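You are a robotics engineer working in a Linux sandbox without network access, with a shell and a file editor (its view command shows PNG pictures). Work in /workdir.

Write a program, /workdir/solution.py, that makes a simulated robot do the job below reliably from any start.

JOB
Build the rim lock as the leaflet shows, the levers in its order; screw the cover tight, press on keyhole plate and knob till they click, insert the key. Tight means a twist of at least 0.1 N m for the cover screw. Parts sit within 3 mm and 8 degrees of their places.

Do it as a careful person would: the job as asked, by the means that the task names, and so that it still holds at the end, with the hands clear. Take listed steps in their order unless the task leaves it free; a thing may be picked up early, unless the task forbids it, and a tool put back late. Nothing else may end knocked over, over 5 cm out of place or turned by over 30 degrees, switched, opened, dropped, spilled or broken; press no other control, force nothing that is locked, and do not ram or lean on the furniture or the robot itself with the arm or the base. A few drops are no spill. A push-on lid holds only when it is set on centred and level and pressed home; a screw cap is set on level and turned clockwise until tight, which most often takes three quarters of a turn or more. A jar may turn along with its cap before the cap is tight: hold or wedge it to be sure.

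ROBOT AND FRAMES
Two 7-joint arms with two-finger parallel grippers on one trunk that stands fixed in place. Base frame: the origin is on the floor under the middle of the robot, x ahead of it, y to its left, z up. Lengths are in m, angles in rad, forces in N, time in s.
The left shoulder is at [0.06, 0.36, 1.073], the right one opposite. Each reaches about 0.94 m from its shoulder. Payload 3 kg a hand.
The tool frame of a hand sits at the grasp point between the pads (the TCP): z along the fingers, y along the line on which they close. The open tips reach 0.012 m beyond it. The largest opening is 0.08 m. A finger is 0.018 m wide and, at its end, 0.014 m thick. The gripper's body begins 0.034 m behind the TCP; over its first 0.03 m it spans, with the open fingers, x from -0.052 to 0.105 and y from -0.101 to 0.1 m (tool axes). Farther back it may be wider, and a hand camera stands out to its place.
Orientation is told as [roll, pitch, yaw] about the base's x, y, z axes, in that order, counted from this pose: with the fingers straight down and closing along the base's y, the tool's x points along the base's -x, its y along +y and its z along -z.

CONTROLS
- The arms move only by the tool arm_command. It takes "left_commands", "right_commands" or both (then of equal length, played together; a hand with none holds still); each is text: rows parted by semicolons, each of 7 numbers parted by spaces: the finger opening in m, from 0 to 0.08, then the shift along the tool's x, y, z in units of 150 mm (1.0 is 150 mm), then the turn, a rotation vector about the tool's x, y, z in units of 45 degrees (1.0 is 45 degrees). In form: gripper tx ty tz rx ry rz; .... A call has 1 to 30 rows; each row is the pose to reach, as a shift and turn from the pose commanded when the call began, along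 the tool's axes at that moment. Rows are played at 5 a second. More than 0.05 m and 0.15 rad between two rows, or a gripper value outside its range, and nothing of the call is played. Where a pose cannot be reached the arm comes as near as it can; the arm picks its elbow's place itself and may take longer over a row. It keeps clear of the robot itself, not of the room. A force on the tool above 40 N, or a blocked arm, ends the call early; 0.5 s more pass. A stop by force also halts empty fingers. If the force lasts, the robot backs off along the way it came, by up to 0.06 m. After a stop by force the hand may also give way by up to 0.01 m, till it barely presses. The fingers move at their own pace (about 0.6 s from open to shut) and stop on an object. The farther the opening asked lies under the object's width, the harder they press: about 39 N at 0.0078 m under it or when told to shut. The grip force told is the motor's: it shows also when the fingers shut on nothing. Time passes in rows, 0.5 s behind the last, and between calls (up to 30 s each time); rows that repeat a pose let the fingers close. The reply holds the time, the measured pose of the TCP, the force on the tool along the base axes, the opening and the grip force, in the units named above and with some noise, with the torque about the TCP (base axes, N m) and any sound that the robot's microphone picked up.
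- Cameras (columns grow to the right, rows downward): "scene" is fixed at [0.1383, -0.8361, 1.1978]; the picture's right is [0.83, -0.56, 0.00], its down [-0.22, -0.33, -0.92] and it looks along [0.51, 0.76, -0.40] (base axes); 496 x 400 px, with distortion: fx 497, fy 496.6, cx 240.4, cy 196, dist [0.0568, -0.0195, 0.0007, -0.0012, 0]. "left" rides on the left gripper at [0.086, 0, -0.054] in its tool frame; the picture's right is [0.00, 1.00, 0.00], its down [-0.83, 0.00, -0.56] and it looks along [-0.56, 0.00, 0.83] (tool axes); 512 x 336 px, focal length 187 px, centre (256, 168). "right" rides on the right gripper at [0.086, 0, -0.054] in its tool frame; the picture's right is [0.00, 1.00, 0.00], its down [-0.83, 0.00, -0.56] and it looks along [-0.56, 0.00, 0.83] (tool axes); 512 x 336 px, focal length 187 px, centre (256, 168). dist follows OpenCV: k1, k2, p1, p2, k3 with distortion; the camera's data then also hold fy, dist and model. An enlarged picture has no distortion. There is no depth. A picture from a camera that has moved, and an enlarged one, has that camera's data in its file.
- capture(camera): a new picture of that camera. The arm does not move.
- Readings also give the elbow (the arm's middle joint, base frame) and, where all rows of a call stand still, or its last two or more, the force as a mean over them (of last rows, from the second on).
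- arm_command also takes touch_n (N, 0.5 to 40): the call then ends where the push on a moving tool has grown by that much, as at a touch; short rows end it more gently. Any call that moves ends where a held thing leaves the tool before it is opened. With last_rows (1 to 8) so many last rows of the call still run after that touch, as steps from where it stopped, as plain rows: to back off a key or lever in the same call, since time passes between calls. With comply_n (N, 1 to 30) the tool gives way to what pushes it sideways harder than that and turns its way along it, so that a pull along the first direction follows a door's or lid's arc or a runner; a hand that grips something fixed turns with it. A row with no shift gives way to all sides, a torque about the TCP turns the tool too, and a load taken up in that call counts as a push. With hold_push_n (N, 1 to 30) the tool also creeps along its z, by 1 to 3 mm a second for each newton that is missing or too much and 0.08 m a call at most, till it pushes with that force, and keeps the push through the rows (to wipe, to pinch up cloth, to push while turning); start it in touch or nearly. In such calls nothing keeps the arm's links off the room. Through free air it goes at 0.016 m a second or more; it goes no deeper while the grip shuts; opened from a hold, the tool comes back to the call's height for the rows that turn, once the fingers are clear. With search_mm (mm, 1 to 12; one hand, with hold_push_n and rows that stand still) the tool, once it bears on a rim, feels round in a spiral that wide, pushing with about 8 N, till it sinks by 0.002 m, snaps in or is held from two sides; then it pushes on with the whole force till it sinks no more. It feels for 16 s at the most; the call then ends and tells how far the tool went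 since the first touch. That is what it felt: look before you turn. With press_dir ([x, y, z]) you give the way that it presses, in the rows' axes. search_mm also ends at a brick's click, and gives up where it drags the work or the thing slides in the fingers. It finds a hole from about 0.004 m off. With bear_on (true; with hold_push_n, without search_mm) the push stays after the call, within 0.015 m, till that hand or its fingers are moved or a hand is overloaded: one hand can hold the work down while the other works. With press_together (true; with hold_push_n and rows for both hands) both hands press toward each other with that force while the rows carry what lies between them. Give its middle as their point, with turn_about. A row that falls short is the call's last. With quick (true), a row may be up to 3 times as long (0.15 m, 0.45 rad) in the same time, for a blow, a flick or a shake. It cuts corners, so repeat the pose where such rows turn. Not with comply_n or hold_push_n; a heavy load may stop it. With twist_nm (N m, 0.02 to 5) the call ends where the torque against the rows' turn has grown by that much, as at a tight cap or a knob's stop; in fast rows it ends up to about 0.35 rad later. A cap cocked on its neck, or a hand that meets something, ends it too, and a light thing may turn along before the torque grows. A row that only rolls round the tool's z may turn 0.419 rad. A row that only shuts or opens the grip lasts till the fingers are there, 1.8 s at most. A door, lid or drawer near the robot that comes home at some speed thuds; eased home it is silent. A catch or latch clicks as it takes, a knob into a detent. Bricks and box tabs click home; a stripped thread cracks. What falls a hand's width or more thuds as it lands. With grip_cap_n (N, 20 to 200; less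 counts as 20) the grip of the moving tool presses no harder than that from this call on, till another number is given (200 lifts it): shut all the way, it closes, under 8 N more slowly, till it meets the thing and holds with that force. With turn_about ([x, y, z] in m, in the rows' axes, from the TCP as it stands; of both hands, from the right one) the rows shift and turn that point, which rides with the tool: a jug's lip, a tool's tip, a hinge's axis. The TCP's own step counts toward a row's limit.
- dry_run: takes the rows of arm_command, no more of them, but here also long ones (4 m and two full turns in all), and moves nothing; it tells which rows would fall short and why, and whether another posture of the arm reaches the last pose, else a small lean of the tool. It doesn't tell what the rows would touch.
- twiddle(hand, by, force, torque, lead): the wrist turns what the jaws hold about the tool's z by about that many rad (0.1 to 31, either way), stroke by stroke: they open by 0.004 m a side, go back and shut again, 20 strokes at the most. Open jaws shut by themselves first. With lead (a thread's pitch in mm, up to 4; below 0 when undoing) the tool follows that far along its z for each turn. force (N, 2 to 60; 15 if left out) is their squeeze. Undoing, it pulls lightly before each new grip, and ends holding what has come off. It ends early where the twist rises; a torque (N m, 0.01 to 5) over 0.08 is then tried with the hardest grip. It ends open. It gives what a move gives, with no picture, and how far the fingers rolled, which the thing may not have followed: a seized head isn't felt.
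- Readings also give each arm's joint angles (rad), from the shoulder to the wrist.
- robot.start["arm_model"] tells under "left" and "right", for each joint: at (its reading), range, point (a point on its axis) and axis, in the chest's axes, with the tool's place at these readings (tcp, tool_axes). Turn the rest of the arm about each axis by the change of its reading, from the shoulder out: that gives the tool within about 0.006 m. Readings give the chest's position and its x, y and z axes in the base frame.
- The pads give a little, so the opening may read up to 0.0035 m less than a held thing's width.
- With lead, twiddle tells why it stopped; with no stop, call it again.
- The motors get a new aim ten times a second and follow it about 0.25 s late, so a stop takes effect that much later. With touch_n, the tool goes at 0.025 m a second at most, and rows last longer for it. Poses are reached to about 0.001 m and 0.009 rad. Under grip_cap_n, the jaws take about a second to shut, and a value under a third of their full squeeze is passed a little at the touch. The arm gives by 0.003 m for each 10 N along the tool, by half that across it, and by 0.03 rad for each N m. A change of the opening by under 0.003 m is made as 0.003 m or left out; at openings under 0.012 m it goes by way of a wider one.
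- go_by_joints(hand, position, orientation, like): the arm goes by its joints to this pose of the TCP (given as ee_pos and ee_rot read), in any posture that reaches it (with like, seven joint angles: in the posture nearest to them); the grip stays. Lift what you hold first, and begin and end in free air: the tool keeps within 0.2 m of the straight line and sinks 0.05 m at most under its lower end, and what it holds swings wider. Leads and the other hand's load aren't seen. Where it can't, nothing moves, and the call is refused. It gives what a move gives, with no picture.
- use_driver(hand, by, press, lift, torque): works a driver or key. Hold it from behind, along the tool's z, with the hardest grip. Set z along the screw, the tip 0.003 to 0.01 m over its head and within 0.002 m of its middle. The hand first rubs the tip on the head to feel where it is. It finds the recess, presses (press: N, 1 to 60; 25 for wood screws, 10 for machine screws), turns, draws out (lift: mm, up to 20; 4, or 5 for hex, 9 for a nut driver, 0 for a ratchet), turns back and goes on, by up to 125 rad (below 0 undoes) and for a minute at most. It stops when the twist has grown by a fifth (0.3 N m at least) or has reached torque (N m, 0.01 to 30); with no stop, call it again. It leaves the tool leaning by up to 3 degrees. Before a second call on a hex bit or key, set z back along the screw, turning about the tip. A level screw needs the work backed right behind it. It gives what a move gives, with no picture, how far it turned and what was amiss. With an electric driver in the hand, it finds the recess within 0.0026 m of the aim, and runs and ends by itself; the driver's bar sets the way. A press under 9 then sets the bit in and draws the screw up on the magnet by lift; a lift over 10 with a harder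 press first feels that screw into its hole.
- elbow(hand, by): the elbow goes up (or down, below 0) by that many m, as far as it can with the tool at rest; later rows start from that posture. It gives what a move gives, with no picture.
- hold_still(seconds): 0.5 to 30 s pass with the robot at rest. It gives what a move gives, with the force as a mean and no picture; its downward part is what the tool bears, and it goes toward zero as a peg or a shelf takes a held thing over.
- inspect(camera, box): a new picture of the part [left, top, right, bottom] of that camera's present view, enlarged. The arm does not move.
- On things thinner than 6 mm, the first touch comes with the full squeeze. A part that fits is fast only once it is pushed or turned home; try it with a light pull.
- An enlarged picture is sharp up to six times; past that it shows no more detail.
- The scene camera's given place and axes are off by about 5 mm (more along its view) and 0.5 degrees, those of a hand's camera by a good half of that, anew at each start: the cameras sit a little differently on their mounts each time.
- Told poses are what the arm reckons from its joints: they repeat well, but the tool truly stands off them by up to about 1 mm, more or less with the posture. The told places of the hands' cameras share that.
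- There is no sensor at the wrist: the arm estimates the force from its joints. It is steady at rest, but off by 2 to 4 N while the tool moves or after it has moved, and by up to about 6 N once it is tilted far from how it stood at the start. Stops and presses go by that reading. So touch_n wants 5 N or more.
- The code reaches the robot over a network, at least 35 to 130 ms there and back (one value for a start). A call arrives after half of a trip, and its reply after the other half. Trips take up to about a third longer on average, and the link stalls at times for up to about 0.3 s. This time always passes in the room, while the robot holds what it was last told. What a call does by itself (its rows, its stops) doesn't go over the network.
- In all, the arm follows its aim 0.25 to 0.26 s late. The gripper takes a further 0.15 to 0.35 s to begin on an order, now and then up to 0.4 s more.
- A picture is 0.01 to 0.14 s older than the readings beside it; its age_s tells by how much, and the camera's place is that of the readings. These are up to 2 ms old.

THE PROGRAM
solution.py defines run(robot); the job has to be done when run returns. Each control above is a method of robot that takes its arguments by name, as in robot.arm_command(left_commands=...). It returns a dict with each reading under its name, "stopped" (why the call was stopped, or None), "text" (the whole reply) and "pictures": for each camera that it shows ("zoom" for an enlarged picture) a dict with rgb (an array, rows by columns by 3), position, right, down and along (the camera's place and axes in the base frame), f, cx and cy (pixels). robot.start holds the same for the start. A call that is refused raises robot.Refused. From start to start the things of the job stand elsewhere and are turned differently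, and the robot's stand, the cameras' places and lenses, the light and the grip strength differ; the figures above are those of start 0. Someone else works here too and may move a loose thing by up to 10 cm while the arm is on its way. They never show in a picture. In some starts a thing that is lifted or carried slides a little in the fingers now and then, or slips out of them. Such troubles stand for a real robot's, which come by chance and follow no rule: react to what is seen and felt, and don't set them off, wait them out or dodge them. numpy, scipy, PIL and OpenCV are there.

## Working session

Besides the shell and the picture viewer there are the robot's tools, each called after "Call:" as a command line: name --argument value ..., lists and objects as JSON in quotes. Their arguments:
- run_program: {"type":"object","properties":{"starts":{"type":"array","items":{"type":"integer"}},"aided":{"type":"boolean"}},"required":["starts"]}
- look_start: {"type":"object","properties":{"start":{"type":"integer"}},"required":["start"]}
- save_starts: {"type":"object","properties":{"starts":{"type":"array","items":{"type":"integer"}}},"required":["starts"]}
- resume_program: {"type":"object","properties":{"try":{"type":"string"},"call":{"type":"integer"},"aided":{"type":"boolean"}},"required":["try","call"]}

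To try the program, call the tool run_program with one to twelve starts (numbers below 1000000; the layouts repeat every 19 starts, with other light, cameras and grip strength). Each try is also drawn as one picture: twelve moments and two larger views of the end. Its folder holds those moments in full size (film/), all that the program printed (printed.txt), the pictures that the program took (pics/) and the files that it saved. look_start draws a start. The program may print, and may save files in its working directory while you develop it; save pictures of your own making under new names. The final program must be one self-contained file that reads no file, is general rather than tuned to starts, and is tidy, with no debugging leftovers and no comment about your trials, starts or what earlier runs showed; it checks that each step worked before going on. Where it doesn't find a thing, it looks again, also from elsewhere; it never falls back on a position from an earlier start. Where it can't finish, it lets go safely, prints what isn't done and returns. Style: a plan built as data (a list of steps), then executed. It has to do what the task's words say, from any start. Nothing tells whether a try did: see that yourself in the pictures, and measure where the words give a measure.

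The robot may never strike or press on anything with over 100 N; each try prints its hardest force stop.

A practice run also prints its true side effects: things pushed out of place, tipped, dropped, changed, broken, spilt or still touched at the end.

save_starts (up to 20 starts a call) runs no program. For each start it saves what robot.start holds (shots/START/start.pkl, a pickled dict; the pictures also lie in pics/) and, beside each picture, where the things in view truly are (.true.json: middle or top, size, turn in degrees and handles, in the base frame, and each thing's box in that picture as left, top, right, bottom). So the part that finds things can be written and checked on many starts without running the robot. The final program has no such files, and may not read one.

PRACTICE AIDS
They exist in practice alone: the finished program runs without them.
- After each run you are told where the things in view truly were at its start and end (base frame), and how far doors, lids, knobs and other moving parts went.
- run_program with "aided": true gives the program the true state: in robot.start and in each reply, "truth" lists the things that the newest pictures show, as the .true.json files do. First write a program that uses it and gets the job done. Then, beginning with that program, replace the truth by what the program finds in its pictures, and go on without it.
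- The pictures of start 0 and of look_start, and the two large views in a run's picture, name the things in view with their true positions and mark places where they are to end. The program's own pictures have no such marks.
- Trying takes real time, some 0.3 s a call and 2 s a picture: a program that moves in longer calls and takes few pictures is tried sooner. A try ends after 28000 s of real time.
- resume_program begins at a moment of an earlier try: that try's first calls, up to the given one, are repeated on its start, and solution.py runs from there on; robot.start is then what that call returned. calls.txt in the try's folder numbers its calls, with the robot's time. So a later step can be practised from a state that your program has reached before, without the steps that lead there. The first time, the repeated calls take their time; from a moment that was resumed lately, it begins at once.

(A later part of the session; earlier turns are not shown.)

```bash
cd /workdir && cat src/g_locksmith.py
```

```text
from f_lookout import *

# ----------------------------------------------------------------------------
# The skills
# ----------------------------------------------------------------------------


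@dataclass
class Seat:
    """Where a part belongs in the case.

    It has to be lined up from `entry` mm above, and is home when it bears less than `slack` mm
    above. `mates` are points of fitted parts, as (name, point), that it follows. A part that
    would hide the case is held `aside` by that many mm for the cameras. One that might stay on
    the rim of its hole unnoticed is given a `wiggle`. Its middle may show `play` mm off.
    """
    pose: np.ndarray
    entry: float
    slack: float = 3.0
    mates: tuple = ()
    aside: float = 0.0
    snaps: bool = False
    wiggle: bool = False
    play: float = 2.7


class Locksmith:
    """The left hand brings the parts from its side and watches; the right one builds."""

    CRUISE = TABLE + 110
    COMFORT, MOST_SLIDE = 780.0, 44.0
    FAR_POINTS = {"rack": (-26, 44, 0), "case": (26, 54, 0)}
    NUDGES = [(0, 0, 0), (0, 0, 0), (1, 0, 0), (0, 1, 0), (-1, 0, 0), (0, -1, 0)]
    SPINS = 9 * [(0, 0, 9)]
    PRESS, TIGHT, PITCH = 32.0, 0.25, 1.25
    OFFERED, HANDY = shift(635, 20, TABLE + 60) @ turn("x", 50), shift(615, 40, TABLE) @ DRIVER.rests()[1]
    HOLDS = {"left": (shift(z=117) @ turn("x", -105) @ turn("z", -90) @ DOWN @ shift(z=-3.5), 25),
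             "right": (shift(z=176) @ DOWN, 32)}

    def __init__(self, robot):
        self.robot, self.bench = robot, Bench()
        self.left, self.right = Arm(robot, "left"), Arm(robot, "right")
        self.lookout = Lookout(self.bench, (self.left, self.right))
        self.seats, self.homes, self.lever_order, self.clicked = {}, {}, None, set()
        self.holder = self.held = self.grasp = None
        self.stops = 0

    def attempt(self, step):
        """Does a step, going at it afresh after each setback; tells whether it is done."""
        missing, self.stops = None, 0
        for count in range(step.tries):
            try:
                self.make_room()
                if missing:
                    self.find(missing, count)
                step.skill(self, *step.arguments)
                return True
            except (Setback, self.robot.Refused) as setback:
                print(f"{step.label}: {setback}")
                missing = getattr(setback, "missing", None)
        return False

    def stand_back(self):
        """Puts down what is held and takes both hands clear of the work."""
        for action in (self.make_room, self.put_back, lambda: self.held and self.let_go(8),
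                       lambda: self.park(self.left), lambda: self.park(self.right)):
            try:
                action()
            except (Setback, self.robot.Refused) as setback:
                print(f"while standing back: {setback}")

    # -- getting about

    def other(self, arm):
        return self.left if arm is self.right else self.right

    def carry(self, arm, *targets, **options):
        """Moves an arm; a part that it holds goes along."""
        done = arm.move(*targets, **options)
        self.note_hold()
        return done

    def note_hold(self):
        """Notes where the held part is, or about where it has fallen."""
        if not self.held:
            return
        name, arm, grasp = self.held, self.holder, self.grasp
        place = arm.pose @ inverse(grasp.tool)
        if arm.width > 1.5 and "left the tool" not in arm.text:
            self.bench.loose[name] = place
            return
        self.holder = self.held = None
        fall = Relief(self.bench.bodies(name), 0.5).clearance(apply(place, KINDS[name].shape.points))
        self.bench.loose[name] = next((end for end in (grasp.source, grasp.target) if apart(end, place) < 8),
                                      lifted(place, -fall))
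        near = apart(grasp.target, place) < 8
        raise Setback(f"the {name} slipped out of the {arm.side} hand", None if near else name)

    def travel(self, arm, goal, opening=None):
        """Goes to the goal over all that is in the way, and feels its way down among the things.

        A part is carried no higher than needed. The fingers take the opening before they come down.
        """
        points = np.vstack([finger_points(arm.width)[::6], PALM_SKIN[::3]])
        start, height, without = arm.aim, max(arm.aim[2, 3], goal[2, 3]), []
        if arm is self.holder:
            points = np.vstack([points, apply(inverse(self.grasp.tool), KINDS[self.held].shape.points[::3])])
            without = [self.held]
        elif apart(start, goal) > 40:
            height = max(height, self.CRUISE)
        relief = Relief(self.bench.bodies(*without), 8.0)
        ends = [lifted(end, height - end[2, 3]) for end in (start, goal)]
        path = [ends[0], *arm.way(*ends, 6.0, 3.0)]
        rise = max(0.0, 9 + 15 * min(self.stops, 3) - min(relief.clearance(apply(tool, points)) for tool in path))
        first, last = (arm.within_reach(lifted(end, rise)) for end in ends)
        over = lifted(goal, np.clip(self.CRUISE - goal[2, 3], 0, last[2, 3] - goal[2, 3]))
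        free = self.carry(arm, first, first, last, last, over)
        if free and opening is not None:
            arm.set_opening(opening)
        if free and over[2, 3] > goal[2, 3] + 0.1:
            free = self.carry(arm, goal, step=5, touch_n=12)
        if not free:
            self.stops += 1
            raise Setback(f"the {arm.side} arm was stopped on its way")

    def park(self, arm):
        if np.abs(arm.aim - arm.parking).max() > 3:
            self.travel(arm, arm.parking)

    def make_room(self):
        """Parks an arm that was in the other one's way, or that has come to the end of a joint."""
        for arm in (self.right, self.left):
            trouble, arm.text = arm.text, ""
            if "other arm" in trouble:
                self.park(self.other(arm))
            elif "at its end" in trouble:
                arm.unwind()
                self.note_hold()

    def give_way(self, arm, place, distance):
        if apart(arm.aim, place) < distance:
            self.park(arm)

    def watch(self, place):
        """Puts the left camera where it sees this place from the side, under the right hand."""
        goal = flat(*place[:2, 3], 850, -50) @ shift(x=-240 - 30 * min(self.stops, 2)) @ turn("y", -20) @ DOWN
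        if np.abs(self.left.aim - goal).max() > 15:
            self.travel(self.left, goal)
        self.left.set_opening(80)

    # -- finding things

    def take_stock(self):
        for arm in (self.left, self.right):
            arm.opening = 80.0
            arm.move(lifted(arm.aim, max(0, 1040 - arm.aim[2, 3])), flat(680, 235 * arm.sign, 1040) @ DOWN)
        for arm in (self.left, self.right):
            viewpoints = [flat(x, y * arm.sign, z, yaw * arm.sign) @ DOWN for x, y, z, yaw in
                          ((680, 235, 1040, 0), (700, 300, 1000, -35), (720, 200, 1060, 25), (620, 260, 960, 0))]
            if not any(arm.move(viewpoint) and arm.calibrate() for viewpoint in viewpoints):
                raise Setback(f"the {arm.side} camera does not show its fingers clearly")
            if not any(arm.move(viewpoint) and self.lookout.survey(arm) for viewpoint in viewpoints):
                raise Setback(f"not all parts were found on the {arm.side}")

    def read_leaflet(self):
        arm = self.right
        self.left.move(flat(620, 330, 1000) @ DOWN)
        for x, y, z, pitch in ((720, -70, 1090, 30), (740, 0, 1060, 40), (740, -180, 1040, 40)):
            arm.move(flat(x, y, z) @ turn("y", -pitch) @ DOWN)
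            self.lever_order = self.lookout.read_leaflet(arm)
            if self.lever_order:
                return
        raise Setback("the leaflet could not be read")

    def circle(self, arm, point, height, back, swings):
        """Takes the arm to viewpoints round a point, one after the other."""
        heading = np.degrees(np.arctan2(*(point - arm.shoulder)[1::-1]))
        for swing in swings:
            viewpoint = flat(*point[:2], height, heading + swing) @ shift(x=-back) @ DOWN
            self.travel(arm, arm.within_reach(viewpoint), 80)
            yield

    def find(self, name, count):
        """Searches round a thing's last known place from two sides; the higher the count, the wider."""
        self.put_back()
        shape, last = KINDS[name].shape, self.bench.pose(name)
        middle = apply(last, shape.middle)
        arm = self.left if middle[1] > 60 else self.right
        self.park(self.other(arm))
        reach = 100 + 20 * count + 0.7 * shape.radius
        area = (max(middle[0] - reach, 540), min(middle[0] + reach, 990), middle[1] - reach, middle[1] + reach)
        swings = (45, -15) if count % 2 else (-45, 15)
        pictures = [self.lookout.overview(arm, area)
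                    for _ in self.circle(arm, middle, TABLE + 70 + reach, reach - 70, swings)]
        carrier = self.bench.carrier_of(name)
        for place in self.lookout.spot(pictures, carrier, area)[:1] if carrier else ():
            self.bench.put(carrier, place)
            if apart(last, self.bench.pose(name)) > 5:
                return
        fits = []
        for place in self.lookout.spot(pictures, name, area, self.likely_places(name))[:3]:
            pictures = [arm.look(apply(place, shape.corners), 8)
                        for _ in self.circle(arm, apply(place, shape.middle), self.CRUISE, 10, (-35, 35))]
            fits.append(self.lookout.confirm(pictures, name, place))
            if fits[-1].score > self.lookout.CLEAR:
                break
        best = max(fits, key=lambda fit: fit.score, default=None)
        if best is None or best.share < self.lookout.SEEN:
            raise Setback(f"the {name} was not found", name)
        self.bench.put(name, best.pose)

    def likely_places(self, name):
        """Where a part is if it has dropped back into the rack or into its seat."""
        places = [self.bench.pose("rack") @ RACK_PLACES[name]] if name in RACK_PLACES else []
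        return places + ([self.target_of(name)] if name in self.seats else [])

    # -- taking and leaving things

    def approach(self, arm, name, choose):
        """Comes over a thing and looks at it; gives a grasp for where it lies now, with the hand turned as it is."""
        grasp = choose()
        for _ in range(3):
            if grasp is None:
                raise Setback(f"no way to take the {name}", name)
            tool = grasp.source @ grasp.tool
            over = lifted(tool, np.clip(68 + (tool - tool @ MOUNT)[2, 3], 30, 70))
            self.travel(arm, over, max(grasp.opening, 30))
            self.lookout.check(arm, name)
            kept, grasp = replace(grasp, source=KINDS[name].nearest(self.bench.pose(name), grasp.source)), choose()
            if grasp and grasp.is_under(over):
                return grasp
            if kept.is_under(over) and Planner(self.bench, name).has_room(
                    arm, kept.source @ kept.tool, [kept.opening], Planner.TIGHT):
                return kept
        raise Setback(f"the {name} does not lie still")

    def take(self, arm, name, choose):
        grasp = self.approach(arm, name, choose)
        tool = grasp.source @ grasp.tool
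        arm.opening = grasp.opening
        arm.move(lifted(tool, 30), lifted(tool, 14))
        arm.lower(14 + grasp.grip.sink)
        if arm.pose[2, 3] > tool[2, 3] + max(2, 0.35 * (grasp.grip.level - grasp.grip.tips)):
            arm.move(lifted(tool, 30))
            raise Setback(f"the fingers met something on their way to the {name}", name)
        if not arm.grip(grasp.grip.width):
            arm.set_opening(grasp.opening)
            arm.move(lifted(tool, 30))
            raise Setback(f"the fingers did not shut on the {name}", name)
        self.holder, self.held, self.grasp = arm, name, grasp
        self.homes.setdefault(name, grasp.source)
        grasp.target = grasp.source if grasp.target is None else grasp.target
        grasp.tool = inverse(grasp.source) @ lifted(tool, arm.pose[2, 3] - tool[2, 3])

    def let_go(self, gap):
        """Takes the push off the held part, opens by the gap and rises."""
        arm = self.holder
        self.note_hold()
        self.holder = self.held = None
        if np.linalg.norm((arm.pose - arm.aim)[:3, 3]) > 1.5:
            arm.play([pose(arm.pose[:3, 3], arm.aim[:3, :3])])
        arm.set_opening(arm.width + gap)
        arm.move(lifted(arm.aim, 30), step=8)

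    def lay_down(self, place, gap):
        arm, name, tool = self.holder, self.held, place @ self.grasp.tool
        self.travel(arm, lifted(tool, 8))
        arm.lower(8.5)
        if arm.pose[2, 3] > tool[2, 3] + 6.5:
            self.carry(arm, lifted(arm.aim, 10))
            raise Setback(f"the {name} met something as it was laid down")
        self.let_go(gap)
        self.bench.loose[name] = place

    def put_back(self):
        """Leaves the held part on the bare table if it stands there, else where it was taken."""
        if not self.held:
            return
        if self.held == "screwdriver":
            return self.lay_driver_down()
        arm, grasp, planner = self.holder, self.grasp, Planner(self.bench, self.held)
        self.park(self.other(arm))
        place = None
        if planner.kind.stands and planner.suits(grasp, lifted(pose(), 0.5)):
            place = planner.free_place(pose(), (arm, grasp))
        self.lay_down(grasp.source if place is None else place, grasp.opening - grasp.grip.width)

    def slide(self, arm, name, distance):
        """Draws a thing toward the arm along the table."""
        self.take(arm, name, lambda: Planner(self.bench, name).slide(arm, distance))
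        grasp = self.grasp
        arm.move(grasp.target @ inverse(grasp.source) @ arm.aim, step=4)
        self.bench.put(name, arm.pose @ inverse(grasp.tool))
        self.let_go(6)

    def draw_near(self, name):
        """Slides the rack or the case till its farthest place is in easy reach of the right hand."""
        distance = apart(self.bench.pose(name) @ pose(self.FAR_POINTS[name]), pose(self.right.shoulder))
        distance = min(distance - self.COMFORT, self.MOST_SLIDE)
        if distance > 8 and Planner(self.bench, name).slide(self.right, distance):
            self.park(self.left)
            self.slide(self.right, name, distance)

    def relay(self, name, arms):
        """Lays a part where the right hand can take it further, upright if possible; tells whether an arm could."""
        kind, lying = KINDS[name], self.bench.pose(name)
        rests = [kind.righted(lying), *kind.rests()[1:]] if is_toppled(lying) else [pose()]
        for rest, arm in product(rests, arms):
            def choose():
                return Planner(self.bench, name).hand_over(arm, self.right, self.bench.pose(name),
                                                           self.target_of(name), rest)

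            if tilt_of(rest) < 135 and choose():
< truncated lines 314-331 >
...one:
            self.draw_near("rack")
        for _ in range(4):
            toppled = is_toppled(self.bench.pose(name))
            grasp = None if toppled and kind.stands else direct(self.bench.pose(name))
            if grasp:
                if not toppled and grasp.lean() > plainest.lean() + 4:
                    self.relay(name, [self.left])
                self.give_way(self.left, self.bench.pose(name), 300)
                return self.take(self.right, name, lambda: direct(self.bench.pose(name)))
            if not self.relay(name, [self.right, self.left] if toppled else [self.left, self.right]):
                if toppled or not kind.handles:
                    break
                self.park(self.right)
                self.slide(self.left, name, 70)
        raise Setback(f"no way to take the {name} to its place", name)

    # -- building

    def target_of(self, name):
        """A part's seat in the base frame, moved as far as its mates sit off their own seats."""
        seat, change = self.seats[name], np.eye(4)
        if seat.mates:
            planned = np.array([apply(self.seats[mate].pose, point) for mate, point in seat.mates])
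            actual = np.array([apply(self.bench.built[mate], point) for mate, point in seat.mates])
            a, b = ((points - points.mean(0)) @ (1, 1j, 0) for points in (planned, actual))
            angle = wrap(np.degrees(np.angle(np.vdot(a, b))), 90)
            change = shift(*actual.mean(0)[:2]) @ turn("z", angle) @ shift(*-planned.mean(0)[:2])
        return self.bench.pose("case") @ change @ seat.pose

    def aim_for(self, name):
        """The tool's pose with the held part in its seat."""
        return KINDS[name].nearest(self.target_of(name), self.grasp.target) @ self.grasp.tool

    def hover_for(self, name):
        seat, home = self.seats[name], self.aim_for(name)
        return pose(-seat.aside * upright(home)[:3, 0]) @ lifted(home, seat.entry + 4)

    def note_built(self, name, place):
        """Notes a part's measured place in the case, level and at its seat's height."""
        place = inverse(self.bench.pose("case")) @ place @ shift(z=KINDS[name].height())
        self.bench.loose.pop(name, None)
        self.bench.built[name] = flat(*place[:2, 3], self.seats[name].pose[2, 3], yaw_of(place))

    def line_up(self, name):
        """Brings the held part over its seat, by what both cameras see of it and of the lock."""
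        arm, corners = self.right, KINDS[name].shape.corners
        for _ in range(3):
            views = self.lookout.view_lock((arm, self.left), apply(self.bench.pose(name), corners))
            fit = self.lookout.in_hand(views, name, arm.pose, self.grasp)
            if fit.share < self.lookout.SEEN:
                self.put_back()
                raise Setback(f"the {name} was not in the hand as it was taken")
            self.grasp.tool = inverse(fit.pose) @ arm.pose
            self.note_hold()
            for mate in {mate for mate, _ in self.seats[name].mates}:
                seen = self.lookout.in_lock(views, mate, self.bench.pose(mate), 0.3)
                if seen.share > self.lookout.SEEN:
                    self.note_built(mate, seen.pose)
            goal, points = self.hover_for(name), apply(fit.pose, corners)
            if np.linalg.norm(apply(goal @ inverse(arm.pose), points) - points, axis=1).max() < 4:
                return
            self.carry(arm, goal)

    def insert(self, name):
        """Lowers the held part into its seat; where it bears too early, looks and tries again."""
        arm, seat = self.right, self.seats[name]
        self.give_way(self.left, self.target_of(name), 210)
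        self.travel(arm, self.hover_for(name))
        self.watch(self.target_of(name))
        hides_yaw = KINDS[name].period and not KINDS[name].shows_yaw
        for x, y, spin in self.NUDGES + (self.SPINS if hides_yaw else []):
            self.grasp.tool = turn("z", spin) @ self.grasp.tool
            self.line_up(name)
            home = shift(x, y) @ self.aim_for(name)
            if apart(arm.aim, home) > 8:
                self.carry(arm, lifted(home, seat.entry + 4), step=15)
            arm.settle(lifted(home, seat.entry + 1), 0.25)
            arm.lower(seat.entry + 3)
            if seat.wiggle:
                arm.wiggle()
            self.note_hold()
            if arm.pose[2, 3] < home[2, 3] + seat.slack:
                return
            above = lifted(arm.aim, home[2, 3] + seat.entry + 4 - arm.aim[2, 3])
            self.carry(arm, above, above, self.hover_for(name), step=8)
            if not Planner(self.bench, name).has_room(arm, home, [arm.width], Planner.BRUSHING):
                break
        self.put_back()
        raise Setback(f"the {name} did not go into its place")

    def look_at(self, place, points):
        """Both hands' views of these points at a place in the lock."""
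        arm = self.right
        if np.linalg.norm((arm.aim - place)[:3, 3]) > 125:
            self.give_way(self.left, place, 210)
            self.travel(arm, flat(*place[:2, 3], TABLE + 120) @ DOWN)
        self.watch(place)
        return self.lookout.view_lock((arm, self.left), points)

    def sits(self, name):
        """Measures a part that should be in its seat, and notes where it is."""
        kind, place = KINDS[name], self.bench.pose(name)
        self.bench.built[name] = self.seats[name].pose
        try:
            views = self.look_at(place, apply(place, kind.shape.corners))
        finally:
            del self.bench.built[name]
        seat = kind.nearest(self.bench.pose("case") @ self.seats[name].pose, place)
        fit = self.lookout.in_lock(views, name, seat, 1.0)
        if fit.share < self.lookout.SEEN:
            raise Setback(f"the {name} does not show in its place", name)
        middle = pose(kind.shape.middle)
        error = to_vector(inverse(kind.nearest(seat, fit.pose) @ middle) @ fit.pose @ middle)
        self.bench.loose[name] = fit.pose
        return np.linalg.norm(error[:3]) < self.seats[name].play and np.degrees(np.linalg.norm(error[3:])) < 7

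    def seated_tool(self, name):
        """The tool's pose with the held part exactly in its seat, whatever its mates do."""
        seat = self.bench.pose("case") @ self.seats[name].pose
        return KINDS[name].nearest(seat, self.bench.pose(name)) @ self.grasp.tool

    def straighten(self, name):
        """Shifts a part that has clicked home to the middle of its play, without lifting it."""
        arm = self.right
        self.take(arm, name, lambda: next(Planner(self.bench, name).grasps(arm, self.bench.pose(name), None), None))
        arm.move(shift(*(self.seated_tool(name) - arm.pose)[:2, 3]) @ arm.aim, step=1)

    def fit(self, name, seat):
        """Puts a part into the case, unless it has fallen into its seat by itself."""
        self.seats[name], arm = seat, self.right
        if self.held != name or self.holder is not arm:
            self.put_back()
        if not self.held:
            if np.linalg.norm((self.bench.pose(name) - self.target_of(name))[:3, 3]) < 8 and self.sits(name):
                return self.note_built(name, self.bench.pose(name))
            (self.straighten if name in self.clicked else self.fetch)(name)
        if name not in self.clicked:
            clicks = arm.clicks
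            self.insert(name)
            if seat.snaps and arm.clicks == clicks:
                arm.press(self.seated_tool(name), self.PRESS)
            if seat.snaps and arm.clicks > clicks:
                self.clicked.add(name)
        self.let_go(Planner.RELEASE)
        if not self.sits(name):
            raise Setback(f"the {name} does not sit right")
        self.note_built(name, self.bench.pose(name))

    def fit_lever(self, level, seat):
        self.fit(self.lever_order[level], seat)

    def stand_over(self, name, tips):
        """The handiest upright pose of the right hand over a fitted part, its tips at this height in the case."""
        place = self.bench.pose("case") @ shift(*self.bench.built[name][:2, 3], tips + TIP_REACH)
        tools = [place @ turn("z", yaw) @ DOWN for yaw in range(0, 360, 15)]
        relief = Relief(self.bench.bodies(name), 1.5)
        roomy = [tool for tool in tools if relief.clearance(apply(tool, finger_points(19))) > 0.2]
        return min(roomy or tools, key=self.right.strain)

    def press_home(self, name):
        """Presses on a part with shut fingers till it clicks, unless it has done so already."""
        if name in self.clicked:
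            return
        arm, clicks = self.right, self.right.clicks
        top = self.bench.built[name][2, 3] + KINDS[name].height()
        self.travel(arm, self.stand_over(name, top + 30), 30)
        self.lookout.view_lock([arm], apply(self.bench.pose(name), KINDS[name].shape.corners))
        over = self.stand_over(name, top + 12)
        self.travel(arm, over, 0)
        arm.lower(14)
        arm.press(over, self.PRESS)
        arm.move(lifted(arm.aim, 30), step=8)
        if arm.clicks == clicks:
            raise Setback(f"the {name} did not click")
        self.clicked.add(name)

    # -- driving screws

    def see_driver(self, views, swing):
        fit = self.lookout.driver_in_hand(views, self.holder.pose, self.grasp, swing)
        if fit.share < self.lookout.SEEN:
            raise Setback("the screwdriver does not show in the hand")
        self.grasp.tool = inverse(fit.pose) @ self.holder.pose
        self.note_hold()
        return fit.pose

    def pass_driver(self):
        """Hands the screwdriver to the other hand in the air."""
        giver, taker, grasp = self.holder, self.other(self.holder), self.grasp
        hold, width = self.HOLDS[taker.side]
        self.give_way(taker, self.OFFERED @ hold, 200)
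        offered = DRIVER.nearest(self.OFFERED, self.OFFERED @ self.HOLDS[giver.side][0] @ inverse(grasp.tool))
        self.travel(giver, offered @ grasp.tool)
        self.travel(taker, self.OFFERED @ hold @ shift(z=-55), width + 16)
        views = [(arm, arm.look(apply(offered, DRIVER.shape.corners), 10)) for arm in (giver, taker)]
        place = DRIVER.nearest(self.see_driver(views, 14), self.OFFERED)
        taker.move(place @ hold @ shift(z=-45))
        taken = taker.move(place @ hold, step=5, touch_n=8) and taker.grip(width)
        if taken:
            self.holder, grasp.tool = taker, inverse(place) @ taker.pose
        free = self.other(self.holder)
        free.set_opening(50)
        free.move(free.aim @ shift(z=-70), step=15)
        giver.read(self.robot.hold_still(seconds=0.5))
        self.note_hold()
        if not taken:
            raise Setback(f"the {taker.side} hand did not get the screwdriver")

    def move_driver(self, place):
        """Lays the screwdriver in this place, with either hand."""
        for arm in (self.left, self.right):
            def choose():
                return next(Planner(self.bench, "screwdriver").grasps(arm, self.bench.pose("screwdriver"), place), None)

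            if choose():
                self.park(self.other(arm))
                self.take(arm, "screwdriver", choose)
                return self.lay_down(place, 8)
        raise Setback("no way to take the screwdriver", "screwdriver")

    def take_driver(self):
        """Gets the screwdriver into the right hand from behind; the left one picks it up for that."""
        def choose():
            grasps = Planner(self.bench, "screwdriver").grasps(self.left, self.bench.pose("screwdriver"), None)
            return next((grasp for grasp in grasps if grasp.tool[2, 0] < 0 and 0.2 < grasp.tool[2, 2] < 0.5), None)

        if self.held != "screwdriver":
            self.put_back()
            if not choose():
                self.move_driver(self.HANDY)
            self.park(self.right)
            self.take(self.left, "screwdriver", choose)
        if self.holder is self.left:
            self.pass_driver()

    def lay_driver_down(self):
        if self.holder is self.right:
            self.pass_driver()
        self.park(self.right)
        hold, home = self.HOLDS["left"][0], self.homes["screwdriver"]
        place = home if self.left.reaches(lifted(home @ hold, 60)) else self.HANDY
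        self.lay_down(DRIVER.nearest(place, place @ hold @ inverse(self.grasp.tool)), 8)

    def return_driver(self):
        """Lays the screwdriver back where it was first taken, and looks whether it lies there."""
        def strays():
            return np.abs(apply(self.bench.pose("screwdriver") - home, [(0, 0, 0), (0, 0, 200)])).max() > 20

        home = self.homes["screwdriver"]
        self.put_back()
        if strays():
            self.move_driver(home)
        self.park(self.right)
        self.travel(self.left, self.left.within_reach(lifted(home @ self.HOLDS["left"][0], 70)), 50)
        self.lookout.check(self.left, "screwdriver")
        if strays():
            raise Setback("the screwdriver does not lie in its place")

    def head_gap(self, name):
        """How far a screw's head is known to stand above the cover."""
        return self.bench.built[name][2, 3] + 11 - LID

    def over_head(self, name, height):
        """The upright pose of the right hand that puts the screwdriver's tip so high over a screw's head."""
        tip = apply(self.bench.pose(name), (0, 0, SCREW.height() + height))
        return pose(tip) @ DOWN @ pose(-inverse(self.grasp.tool)[:3, 3])

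    def view_screw(self, name):
        """Measures the screwdriver's tip from over a screw, and how high that stands."""
        arm, seat = self.right, self.bench.built[name]
        self.travel(arm, self.over_head(name, 16))
        self.watch(self.bench.pose(name))
        points = apply(self.bench.pose(name), lathe(0, 0, [(10, 8), (10, 55)]))
        views = self.lookout.view_lock((arm, self.left), points)
        self.see_driver(views, 0)
        fit = self.lookout.in_lock(views, name, self.bench.pose("case") @ shift(*seat[:2, 3], 19.5), 0.9, 4.5)
        if fit.share < self.lookout.SEEN:
            self.bench.loose[name] = self.bench.pose("case") @ self.bench.built.pop(name)
            raise Setback(f"the {name} does not show in its place", name)
        self.bench.built[name] = shift(*seat[:2, 3], (inverse(self.bench.pose("case")) @ fit.pose)[2, 3])

    def tighten(self, name):
        """Drives a screw till it stands the twist, then looks whether its head is on the cover."""
        arm = self.right
        if name not in self.bench.built:
            self.fit(name, self.seats[name])
        self.take_driver()
        self.view_screw(name)
        self.carry(arm, self.over_head(name, 9), step=8)
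        arm.settle(self.over_head(name, 6), 0.4, 3)
        firm = arm.drive(max(self.head_gap(name), 0) / self.PITCH + 2, self.TIGHT)
        self.carry(arm, lifted(arm.aim, 20), step=8)
        self.view_screw(name)
        if not firm or self.head_gap(name) > 0.9:
            raise Setback(f"the {name} is not tight yet")
```

```bash
cd /workdir && cat src/d_arm.py src/h_plan.py w/x_dev.py dev.py
```

```text
from b_models import *
from c_vision import *

# ----------------------------------------------------------------------------
# One arm with its gripper and camera
# ----------------------------------------------------------------------------


class Arm:
    """`aim` is the commanded pose and `pose` the one read back; both are the TCP's."""

    LONGEST = 714.0
    WRIST = (-105.0, 200.0)
    VIEW = np.array([512, 336])
    FOCAL = 186.7

    def __init__(self, robot, side):
        self.robot, self.side = robot, side
        self.sign = 1 if side == "left" else -1
        self.shoulder = np.array([60.0, 360.0 * self.sign, 1073.0])
        self.parking = flat(580, 430 * self.sign, 930) @ DOWN
        self.correction, self.offset, self.clicks = np.eye(4), np.zeros(3), 0
        self.read(robot.start)
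        self.aim, self.opening = self.pose, min(self.width, 80.0)

    def read(self, reply):
        angles = Rotation.from_euler("xyz", reply[f"{self.side}_ee_rot"])
        position = 1000 * np.array(reply[f"{self.side}_ee_pos"]) + self.offset
        self.pose = pose(position, angles.as_matrix()) @ DOWN
        self.width = 1000 * reply[f"{self.side}_gripper_width"]
        force = reply[f"{self.side}_wrist_force"]
        self.push, self.load = force[2], np.linalg.norm(force)
        self.text = reply.get("text", "")
        self.clicks += any(line.startswith("heard") and ("snap" in line or "click" in line)
                           for line in self.text.splitlines())
        return reply

    def order(self, control, **arguments):
        """Calls one of the robot's controls; tells why it was stopped, if it was."""
        try:
            return self.read(control(**arguments))["stopped"]
        except self.robot.Refused as refusal:
            self.read(self.robot.hold_still(seconds=0.5))
            self.text = str(refusal)
            return self.text

    # -- reach

    def stretch(self, tool):
        """How far the wrist would be from the shoulder, for one pose or for many."""
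        out = tool[..., :3, 3] - self.shoulder
        along = (out * tool[..., :3, 2]).sum(-1)
        return np.hypot(np.sqrt(np.abs((out * out).sum(-1) - along ** 2)) - 88, along - 207)

    def forearm(self, tool):
        """The way that the forearm would point, with the elbow up."""
        stretch = np.clip(self.stretch(tool), 300, self.LONGEST)
        dip = np.arccos((393 ** 2 + stretch ** 2 - 326 ** 2) / (2 * 393 * stretch))
        return unit(unit(tool[:3, 3] - 207 * tool[:3, 2] - self.shoulder) - (0, 0, np.tan(dip)))

    def roll(self, tool):
        """The hand's turn from the forearm's direction, counted within the wrist's range."""
        x, y, _ = self.forearm(tool) @ tool[:3, :3]
        middle = np.mean(self.WRIST)
        return wrap(self.sign * np.degrees(np.arctan2(y, -x)) - middle) + middle

    def strain(self, tool):
        """How far the wrist would be turned from its handiest angle."""
        return abs(self.roll(tool) - 30)

    def reaches(self, tool):
        """Whether the arm gets there, without flipping its wrist for a lean."""
        return (self.stretch(tool) < self.LONGEST and self.WRIST[0] < self.roll(tool) < self.WRIST[1]
                and abs(self.roll(tool) - self.roll(upright(tool))) < 60)

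    # -- moving

    def way(self, start, end, step, angle=7.0):
        """Poses along a straight line; the hand turns the way that its wrist allows."""
        swing = wrap(yaw_of(upright(end)) - yaw_of(upright(start)))
        swing += 360 * round((-self.sign * (self.roll(end) - self.roll(start)) - swing) / 360)
        lean = to_vector(inverse(turn("z", swing) @ start) @ end)[3:]
        travel = end[:3, 3] - start[:3, 3]
        turning = abs(swing) + np.degrees(np.linalg.norm(lean))
        count = int(max(np.linalg.norm(travel) / step, turning / angle)) + 1
        poses = [pose(start[:3, 3] + share * travel,
                      (turn("z", share * swing) @ start @ from_vector(np.r_[0, 0, 0, share * lean]))[:3, :3])
                 for share in np.arange(1, count + 1) / count]
        return [self.within_reach(between) for between in poses[:-1]] + [end]

    def within_reach(self, tool):
        inward = unit((self.shoulder - tool[:3, 3]) * (1, 1, 0))
        return pose(inward * max(self.stretch(tool) - self.LONGEST - 2, 0)) @ tool

    def play(self, poses, **options):
        """Plays the poses as rows; tells whether all of them were reached."""
        if np.linalg.norm((self.aim - self.pose)[:3, 3]) > 5 + 0.4 * self.load:
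            self.aim = self.pose
        for first in range(0, len(poses), 20):
            batch = poses[first:first + 20]
            rows = (to_vector(inverse(self.aim) @ target) / np.repeat([150, np.pi / 4], 3) for target in batch)
            text = ";".join(" ".join(f"{value:.5f}" for value in (self.opening / 1000, *row)) for row in rows)
            stopped = self.order(self.robot.arm_command, **{f"{self.side}_commands": text}, **options)
            self.aim = batch[-1]
            if stopped or "out of reach" in self.text:
                self.aim = self.pose
                return False
        return True

    def move(self, *targets, step=40.0, **options):
        poses, start = [], self.aim
        for target in targets:
            poses += self.way(start, target, step)
            start = target
        return self.play(poses + [start], **options)

    def settle(self, target, within, tries=6):
        """Comes to the target from aside till it is met, since the joints ignore very small steps."""
        command = target
        for _ in range(tries):
            self.play([shift(2, 2, 4) @ command @ from_vector(np.r_[0, 0, 0, 0.008, 0.008, 0.015]), command, command])
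            miss = (target - self.pose)[:3, 3]
            if np.hypot(*miss[:2]) < within:
                break
            command = pose(0.5 * miss) @ command

    def lower(self, depth, force=7.0):
        """Goes straight down by this depth, or till the push has grown by the force."""
        depths = np.linspace(0, depth, int(depth / 1.8) + 2)[1:]
        self.play([lifted(self.aim, -down) for down in (*depths, depth)], touch_n=force)

    def wiggle(self):
        """Circles with a light push till what is held sinks off a rim, then goes down till it bears again."""
        start, height = self.aim, self.pose[2, 3]
        for nudge in arc(0, 0, 1.2, count=4):
            self.play(2 * [shift(*nudge, -1.8) @ start])
            if self.pose[2, 3] < height - 1:
                break
        else:
            self.play([lifted(start, -1.8), start, start])
        self.lower(4, 5)

    def press(self, over, force):
        """Pushes down till a click or this force, then lets up; keeps the TCP over the given pose."""
        start, clicks, idle = self.aim, self.clicks, self.push
        for _ in range(16):
            command = shift(*(over - self.pose)[:2, 3], -1.3) @ self.aim
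            if not self.play([command, command]) or self.clicks > clicks or self.push - idle > force:
                break
        eased = pose((*over[:2, 3], self.pose[2, 3]), start[:3, :3])
        self.play([eased, eased])

    def drive(self, turns, twist):
        """Works the held screwdriver; tells whether the screw has stopped it by this twist (N m)."""
        stopped = self.order(self.robot.use_driver, hand=self.side, by=2 * np.pi * turns, press=10, lift=4,
                             torque=twist)
        self.aim = self.pose
        return bool(stopped)

    def unwind(self):
        """Rises, then parks by the joints, in a posture like the one at the start."""
        self.move(self.within_reach(lifted(self.aim, max(self.parking[2, 3] - self.aim[2, 3], 0))))
        self.order(self.robot.go_by_joints, hand=self.side, position=(self.parking[:3, 3] / 1000).tolist(),
                   orientation=[0, 0, 0], like=list(map(float, self.robot.start[f"{self.side}_joint angles"])))
        self.aim = self.pose

    def grip(self, width):
        """Shuts the fingers; tells whether they hold something of this width."""
        self.set_opening(0)
        return abs(self.width - width) < 3.5

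    def set_opening(self, width):
        width = float(np.clip(width, 0, 80))
        if width != self.opening:
            self.opening = width
            any(self.play([self.aim]) for _ in range(3))

    # -- looking

    def camera(self):
        return self.pose @ MOUNT @ self.correction

    def window(self, points):
        """The part of the camera's view (left, top, right, bottom) that holds these points."""
        local = apply(inverse(self.camera()), points)
        pixels = self.VIEW / 2 + self.FOCAL * local[:, :2] / np.maximum(local[:, 2:], 10)
        return np.r_[np.clip(pixels.min(0), 0, self.VIEW), np.clip(pixels.max(0), 0, self.VIEW)]

    def enlarged(self, window):
        share = np.clip(((window[2:] - window[:2]) / self.VIEW).max(), 1 / 6, 1)
        size = np.ceil(share * self.VIEW)
        corner = np.clip(np.round((window[:2] + window[2:] - size) / 2), 0, self.VIEW - size)
        reply = self.robot.inspect(camera=self.side, box=[int(v) for v in (*corner, *(corner + size))])
        return reply["pictures"]["zoom"]

    def picture(self, data):
        """The picture; the arm's poses are shifted to agree with its camera's told place."""
        picture = Picture(data, self.correction)
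        picture.tool = picture.told @ inverse(MOUNT)
        change = picture.tool[:3, 3] - self.pose[:3, 3]
        self.offset, self.aim, self.pose = self.offset + change, pose(change) @ self.aim, picture.tool
        picture.blockers = fingers_at(picture.tool, self.width)
        return picture

    def look(self, points, margin=4.0):
        """One enlarged picture that holds these points."""
        around = np.vstack([points + margin * np.array(way) for way in np.vstack([np.eye(3), -np.eye(3)])])
        return self.picture(self.enlarged(self.window(around)))

    def panorama(self, points, zoom):
        """One picture of these points, put together from enlarged ones."""
        window = self.window(points)
        corner, size = np.floor(window[:2]), np.ceil(window[2:] - window[:2])
        data = self.robot.capture(camera=self.side)["pictures"][self.side]
        whole = dict(data, f=zoom * data["f"], cx=zoom * (data["cx"] - corner[0]),
                     cy=zoom * (data["cy"] - corner[1]))
        extent = tuple(int(v) for v in zoom * size)
        blurred = resampled(data, whole, extent)[0]
        rgb, tile = blurred.copy(), self.VIEW / zoom
        counts = np.ceil((size - 4) / (tile - 4)).astype(int)
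        for x in np.linspace(0, max(size[0] - tile[0], 0), counts[0]):
            for y in np.linspace(0, max(size[1] - tile[1], 0), counts[1]):
                start = corner + (x, y)
                piece, covered = resampled(self.enlarged(np.r_[start, start + tile]), whole, extent)
                gain = np.median((blurred[covered] + 1) / (piece[covered] + 1), axis=0)
                rgb[covered] = gain * piece[covered]
        return self.picture(dict(whole, rgb=np.clip(rgb, 0, 255).astype(np.uint8)))

    def calibrate(self):
        """Finds how the camera sits on its mount from its view of the open fingers."""
        self.correction, pictures = np.eye(4), []
        for _, place in fingers_at(self.pose, self.width):
            picture = self.look(apply(place, FINGER.corners[FINGER.corners[:, 2] > -10]), margin=7)
            finger = inverse(self.pose) @ place
            picture.camera, picture.blockers = MOUNT, []
            pictures.append((picture, finger))
        pair = Shape.joined([(FINGER, finger) for _, finger in pictures])
        pictures = [picture for picture, _ in pictures]
        guesses = best_guesses(pictures, pair, [np.eye(4)], grid((9, 1), (9, 1), (9, 1)), 0.7)
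        fit = best_fit(pictures, pair, guesses, [5, 5, 5, 0.4, 0.4, 0.4])
        self.correction = inverse(MOUNT) @ inverse(fit.pose) @ MOUNT
        return fit.share > 0.7
from g_locksmith import *

# ----------------------------------------------------------------------------
# The plan
# ----------------------------------------------------------------------------


class Step:
    def __init__(self, label, skill, *arguments, tries=8):
        self.label, self.skill, self.arguments, self.tries = label, skill, arguments, tries


def fitting(name, *seat, **options):
    return Step(f"fit the {name}", Locksmith.fit, name, Seat(*seat, **options))


def on(name, *points):
    return tuple((name, point) for point in points)


PLAN = [
    Step("find the parts", Locksmith.take_stock),
    Step("read the leaflet", Locksmith.read_leaflet),
    Step("draw the rack into reach", Locksmith.draw_near, "rack"),
    Step("draw the case into reach", Locksmith.draw_near, "case"),
    fitting("follower", flat(*HUB, FLOOR), 13),
    fitting("latch", flat(0.2, 22, FLOOR), 22),
    fitting("snib", flat(26, 54.5, FLOOR), 22),
    fitting("spring", flat(-28, 22, FLOOR), 10, slack=2.0),
    fitting("bolt", flat(0.2, -14, FLOOR), 28),
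    fitting("link", flat(-28.9, 22, 11.4), 10, mates=on("follower", (0, -16, 17)) + on("latch", (-8, 0, 17))),
    *(Step(f"fit lever {level + 1}", Locksmith.fit_lever, level, Seat(flat(*PIVOT, 6 + 3 * level), 25 - 3 * level))
      for level in range(len(LEVERS))),
    fitting("cover", flat(0, 0, RIM), 7, slack=2.4, aside=45),
    fitting("first screw", flat(*SCREW_POSTS[0], 22.2), 5, slack=1.4, wiggle=True),
    fitting("second screw", flat(*SCREW_POSTS[1], 22.2), 5, slack=1.4, wiggle=True),
    Step("tighten the first screw", Locksmith.tighten, "first screw"),
    Step("tighten the second screw", Locksmith.tighten, "second screw"),
    Step("put the screwdriver back", Locksmith.return_driver),
    fitting("spindle", flat(*HUB, 3.8), 24, slack=4, mates=on("follower", (-4, 0, 0), (4, 0, 0))),
    fitting("keyhole plate", flat(*KEYWAY, LID), 4.5, slack=2.4, snaps=True,
            mates=on("cover", (1, -38, 0), (19, -38, 0))),
    Step("press the keyhole plate till it clicks", Locksmith.press_home, "keyhole plate"),
    fitting("rose", flat(*HUB, LID), 27, mates=on("spindle", (0, 0, 50))),
    fitting("key", flat(*KEYWAY, 1), 33, slack=4, play=5.5, mates=on("keyhole plate", (0, 0, 6))),
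    fitting("knob", flat(*HUB, 36.8), 17.5, slack=5.5, snaps=True, mates=on("spindle", (-4, 0, 50), (4, 0, 50))),
    Step("press the knob till it clicks", Locksmith.press_home, "knob"),
]


def run(robot):
    locksmith, steps = Locksmith(robot), list(PLAN)
    while steps and locksmith.attempt(steps[0]):
        steps.pop(0)
    locksmith.stand_back()
    print("Not done: " + "; ".join(step.label for step in steps) if steps else "The rim lock is built.")
import pickle,time,base64,zlib,re,sys
np.set_printoptions(suppress=True,linewidth=200,precision=2)
LOG=open('log.txt','w'); T0=time.time(); SPENT={}; CAP=[80*60]
_print=print
def log(*a): _print(*a,file=LOG,flush=True)
TN={'case':'rim lock case','bolt':'dead bolt','latch':'bevelled latch','follower':'brass follower','cover':'black lock cover','rose':'brass rose','spring':'latch spring','link':'copper link','snib':'snib slide','spindle':'square spindle','key':'long door key'}
class Counting:
    def __init__(s,r,n): s.r,s.n,s.start,s.truth,s.t=r,n,r.start,{},0; s.Refused=r.Refused
    def __getattr__(s,k):
        f=getattr(s.r,k)
        def g(**kw):
            if time.time()-T0>CAP[0]: CAP[0]=1e9; raise TimeoutError('real time cap')
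            t0=time.time()
            try: o=f(**kw)
            except s.Refused as e: log('  REFUSED',k,e); raise
            s.n+=1; SPENT[k]=SPENT.get(k,0)+time.time()-t0
            tr=o.get('truth') or []
            for t in (tr.get('things',[]) if isinstance(tr,dict) else tr):
                p=s.truth.get(t['name']); s.truth[t['name']]=t
                if p is None or np.abs(np.subtract(p['centre'],t['centre'])).max()>.0025 or abs(wrap(p['yaw']-t['yaw']))>3 or abs(p['tilt']-t['tilt'])>3: log('    TRUE',t['name'],np.array(t['centre'])*1e3,t['yaw'],t['tilt'])
            if k not in('inspect','capture'):
                h='left' if 'left_commands' in kw or kw.get('hand')=='left' else 'right'; s.t=o.get('t',0)
                extra=[l for l in o['text'].split('\n') if not re.match(r'(t:|(left|right)_(ee|wrist|moment|grip|grasp|joint|elbow)|chest|\w+ joints allow)',l)]
                log('  #%d %s %s rows=%d %s p=%s w=%.1f F=%s t=%.0f %s'%(s.n,k[:7],h[0],kw.get(h+'_commands','').count(';')+1,{a:b for a,b in kw.items() if 'commands' not in a} or '',np.array(o[h+'_ee_pos'])*1e3,o[h+'_gripper_width']*1e3,np.array(o[h+'_wrist_force']).round(1),s.t,' | '.join(extra)[:400]))
                if k=='use_driver': log('DRIVER stopped=',o['stopped'],{q:o[q] for q in o if not q.startswith(('left_','right_','chest','text','pictures','truth','stopped'))},o['right_moment'],np.degrees(o['right_ee_rot']),'real',round(time.time()-t0)); log('TEXT',' | '.join(extra))
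            return o
        return g
NF=[0]; _bf=best_fit
def kname(s): return next((n for n,k in KINDS.items() if k.shape is s),'closed' if s is CLOSED_CASE.shape else 'PALM' if s is PALM else 'FINGER')
def best_fit(pictures,shape,guesses,doubt,**o):
    f=_bf(pictures,shape,guesses,doubt,**o); name=kname(shape).split()[-1]; NF[0]+=1
    d=to_vector(inverse(guesses[0])@f.pose); who=sys._getframe(1).f_code.co_name
    if who=='follow': who=sys._getframe(2).f_code.co_name
    if who=='in_lock': who=sys._getframe(3).f_code.co_name
    log('  fit%d %s %s p=%s yaw %.1f tilt %.1f share %.2f n %d d0=%s %s'%(NF[0],who,name,f.pose[:3,3],yaw_of(f.pose),tilt_of(f.pose),f.share,f.count,d[:3],np.degrees(d[3:])))
    if KEEP and (who!='view_lock' or f.share<.6): pickle.dump(dict(name=name,pics=[dict(rgb=cv2.imencode('.jpg',p.rgb,[1,95,cv2.IMWRITE_JPEG_SAMPLING_FACTOR,cv2.IMWRITE_JPEG_SAMPLING_FACTOR_444])[1],f=p.focal,c=p.centre,camera=p.camera,blockers=[(kname(s),T) for s,T in p.blockers]) for p in pictures],guesses=guesses,doubt=doubt,o=o,pose=f.pose),open('fit%03d.pkl'%NF[0],'wb'))
    return f
def snapshot(w,i):
    st=dict(i=i,n=w.robot.n,loose=w.bench.loose,built=w.bench.built,order=w.lever_order,tints=w.lookout.tints,clicked=w.clicked,homes=w.homes,holder=w.holder and w.holder.side,held=w.held,grasp=w.held and {k:getattr(w.grasp,k) for k in('tool','source','target','opening')},arms=[{k:getattr(a,k) for k in('aim','opening','correction','offset')} for a in(w.left,w.right)])
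    pickle.dump(st,open('state%02d.pkl'%i,'wb'))
def restore(w,st):
    fix=lambda D:{k:from_vector(to_vector(v)) for k,v in D.items()}
    w.bench.loose.update(fix(st['loose'])); w.bench.built.update(fix(st['built'])); w.lever_order=st['order']; w.lookout.tints=st.get('tints',{}); w.clicked=st.get('clicked',set()); w.homes=st.get('homes',{})
    if st.get('held'): w.held=st['held']; w.holder=getattr(w,st['holder']); w.grasp=Grasp(KINDS[w.held].grips[0],**st['grasp'])
    w.right.read(w.robot.hold_still(seconds=0.5)); o=w.robot.hold_still(seconds=0.5)
    for a,d in zip((w.left,w.right),st['arms']): a.__dict__.update(d); a.read(o); np.abs(a.aim-a.pose).max()>2 and (print("REPLAY OFF",(a.aim-a.pose)[:3,3]),setattr(a,'aim',a.pose))
    for s in PLAN:
        if s.skill is Locksmith.fit: w.seats[s.arguments[0]]=s.arguments[1]
        if s.skill is Locksmith.fit_lever and w.lever_order: w.seats[w.lever_order[s.arguments[0]]]=s.arguments[1]
def print(*a): _print(*a); log('PRINT',*a)
def run(robot):
    st=pickle.loads(zlib.decompress(base64.b64decode(STATE))) if STATE else None
    w=Locksmith(Counting(robot,st['n'] if st else 0))
    if st: restore(w,st)
    log('BEGIN',time.strftime('%H:%M:%S')); fails=0
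    for i in range(st['i'] if st else 0,min(STOP,len(PLAN))):
        if i in SKIP: continue
        log('STEP',i,PLAN[i].label,'real',round(time.time()-T0),'cpu',round(time.process_time()),{k:round(v) for k,v in SPENT.items()})
        try: ok=w.attempt(PLAN[i])
        except Exception: import traceback; print('CRASH',traceback.format_exc()[-500:]); ok=False
        if not ok:
            print('FAILED',i); fails+=1
            if i<2 or fails>1 or CAP[0]>1e8: break
            try: w.put_back()
            except Setback as e: print(e)
        snapshot(w,i+1)
    if 'after' in globals(): after(w)
    w.stand_back(); log('END',time.strftime('%H:%M:%S'),{k:round(v) for k,v in SPENT.items()})
    _print('end',time.strftime('%H:%M'),round(time.time()-T0),'s')
#!/usr/bin/env python3
"""usage: dev.py STOP [try step] [extra.py]: builds a dev solution.py; prints the call to resume at"""
import sys,pickle,zlib,base64,subprocess,glob
a=sys.argv[1:]; sk=[x[5:] for x in a if x.startswith('skip=')]; a=[x for x in a if not x.startswith('skip=')]; SK=[i for r in (sk[0].split(',') if sk else []) for i in range(int(r.split('-')[0]),int(r.split('-')[-1])+1)]; extra=[x for x in a if x.endswith('.py')]; a=[x for x in a if x not in extra]; st=''
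if len(a)>1:
    raw=open(glob.glob(f'/workdir/runs/{a[1]}*')[0]+'/state%02d.pkl'%int(a[2]),'rb').read(); st=base64.b64encode(zlib.compress(raw)).decode(); print('resume',glob.glob(f'/workdir/runs/{a[1]}*')[0].split('/')[-1],'call',pickle.loads(raw)['n'])
open('/workdir/w/x_cfg.py','w').write(f'STOP={a[0]}\nSKIP={SK}\nKEEP=True\nSTATE="{st}"\n')
subprocess.run(['python3','/workdir/build.py','/workdir/w/x_cfg.py','/workdir/w/x_dev.py',*extra])
```

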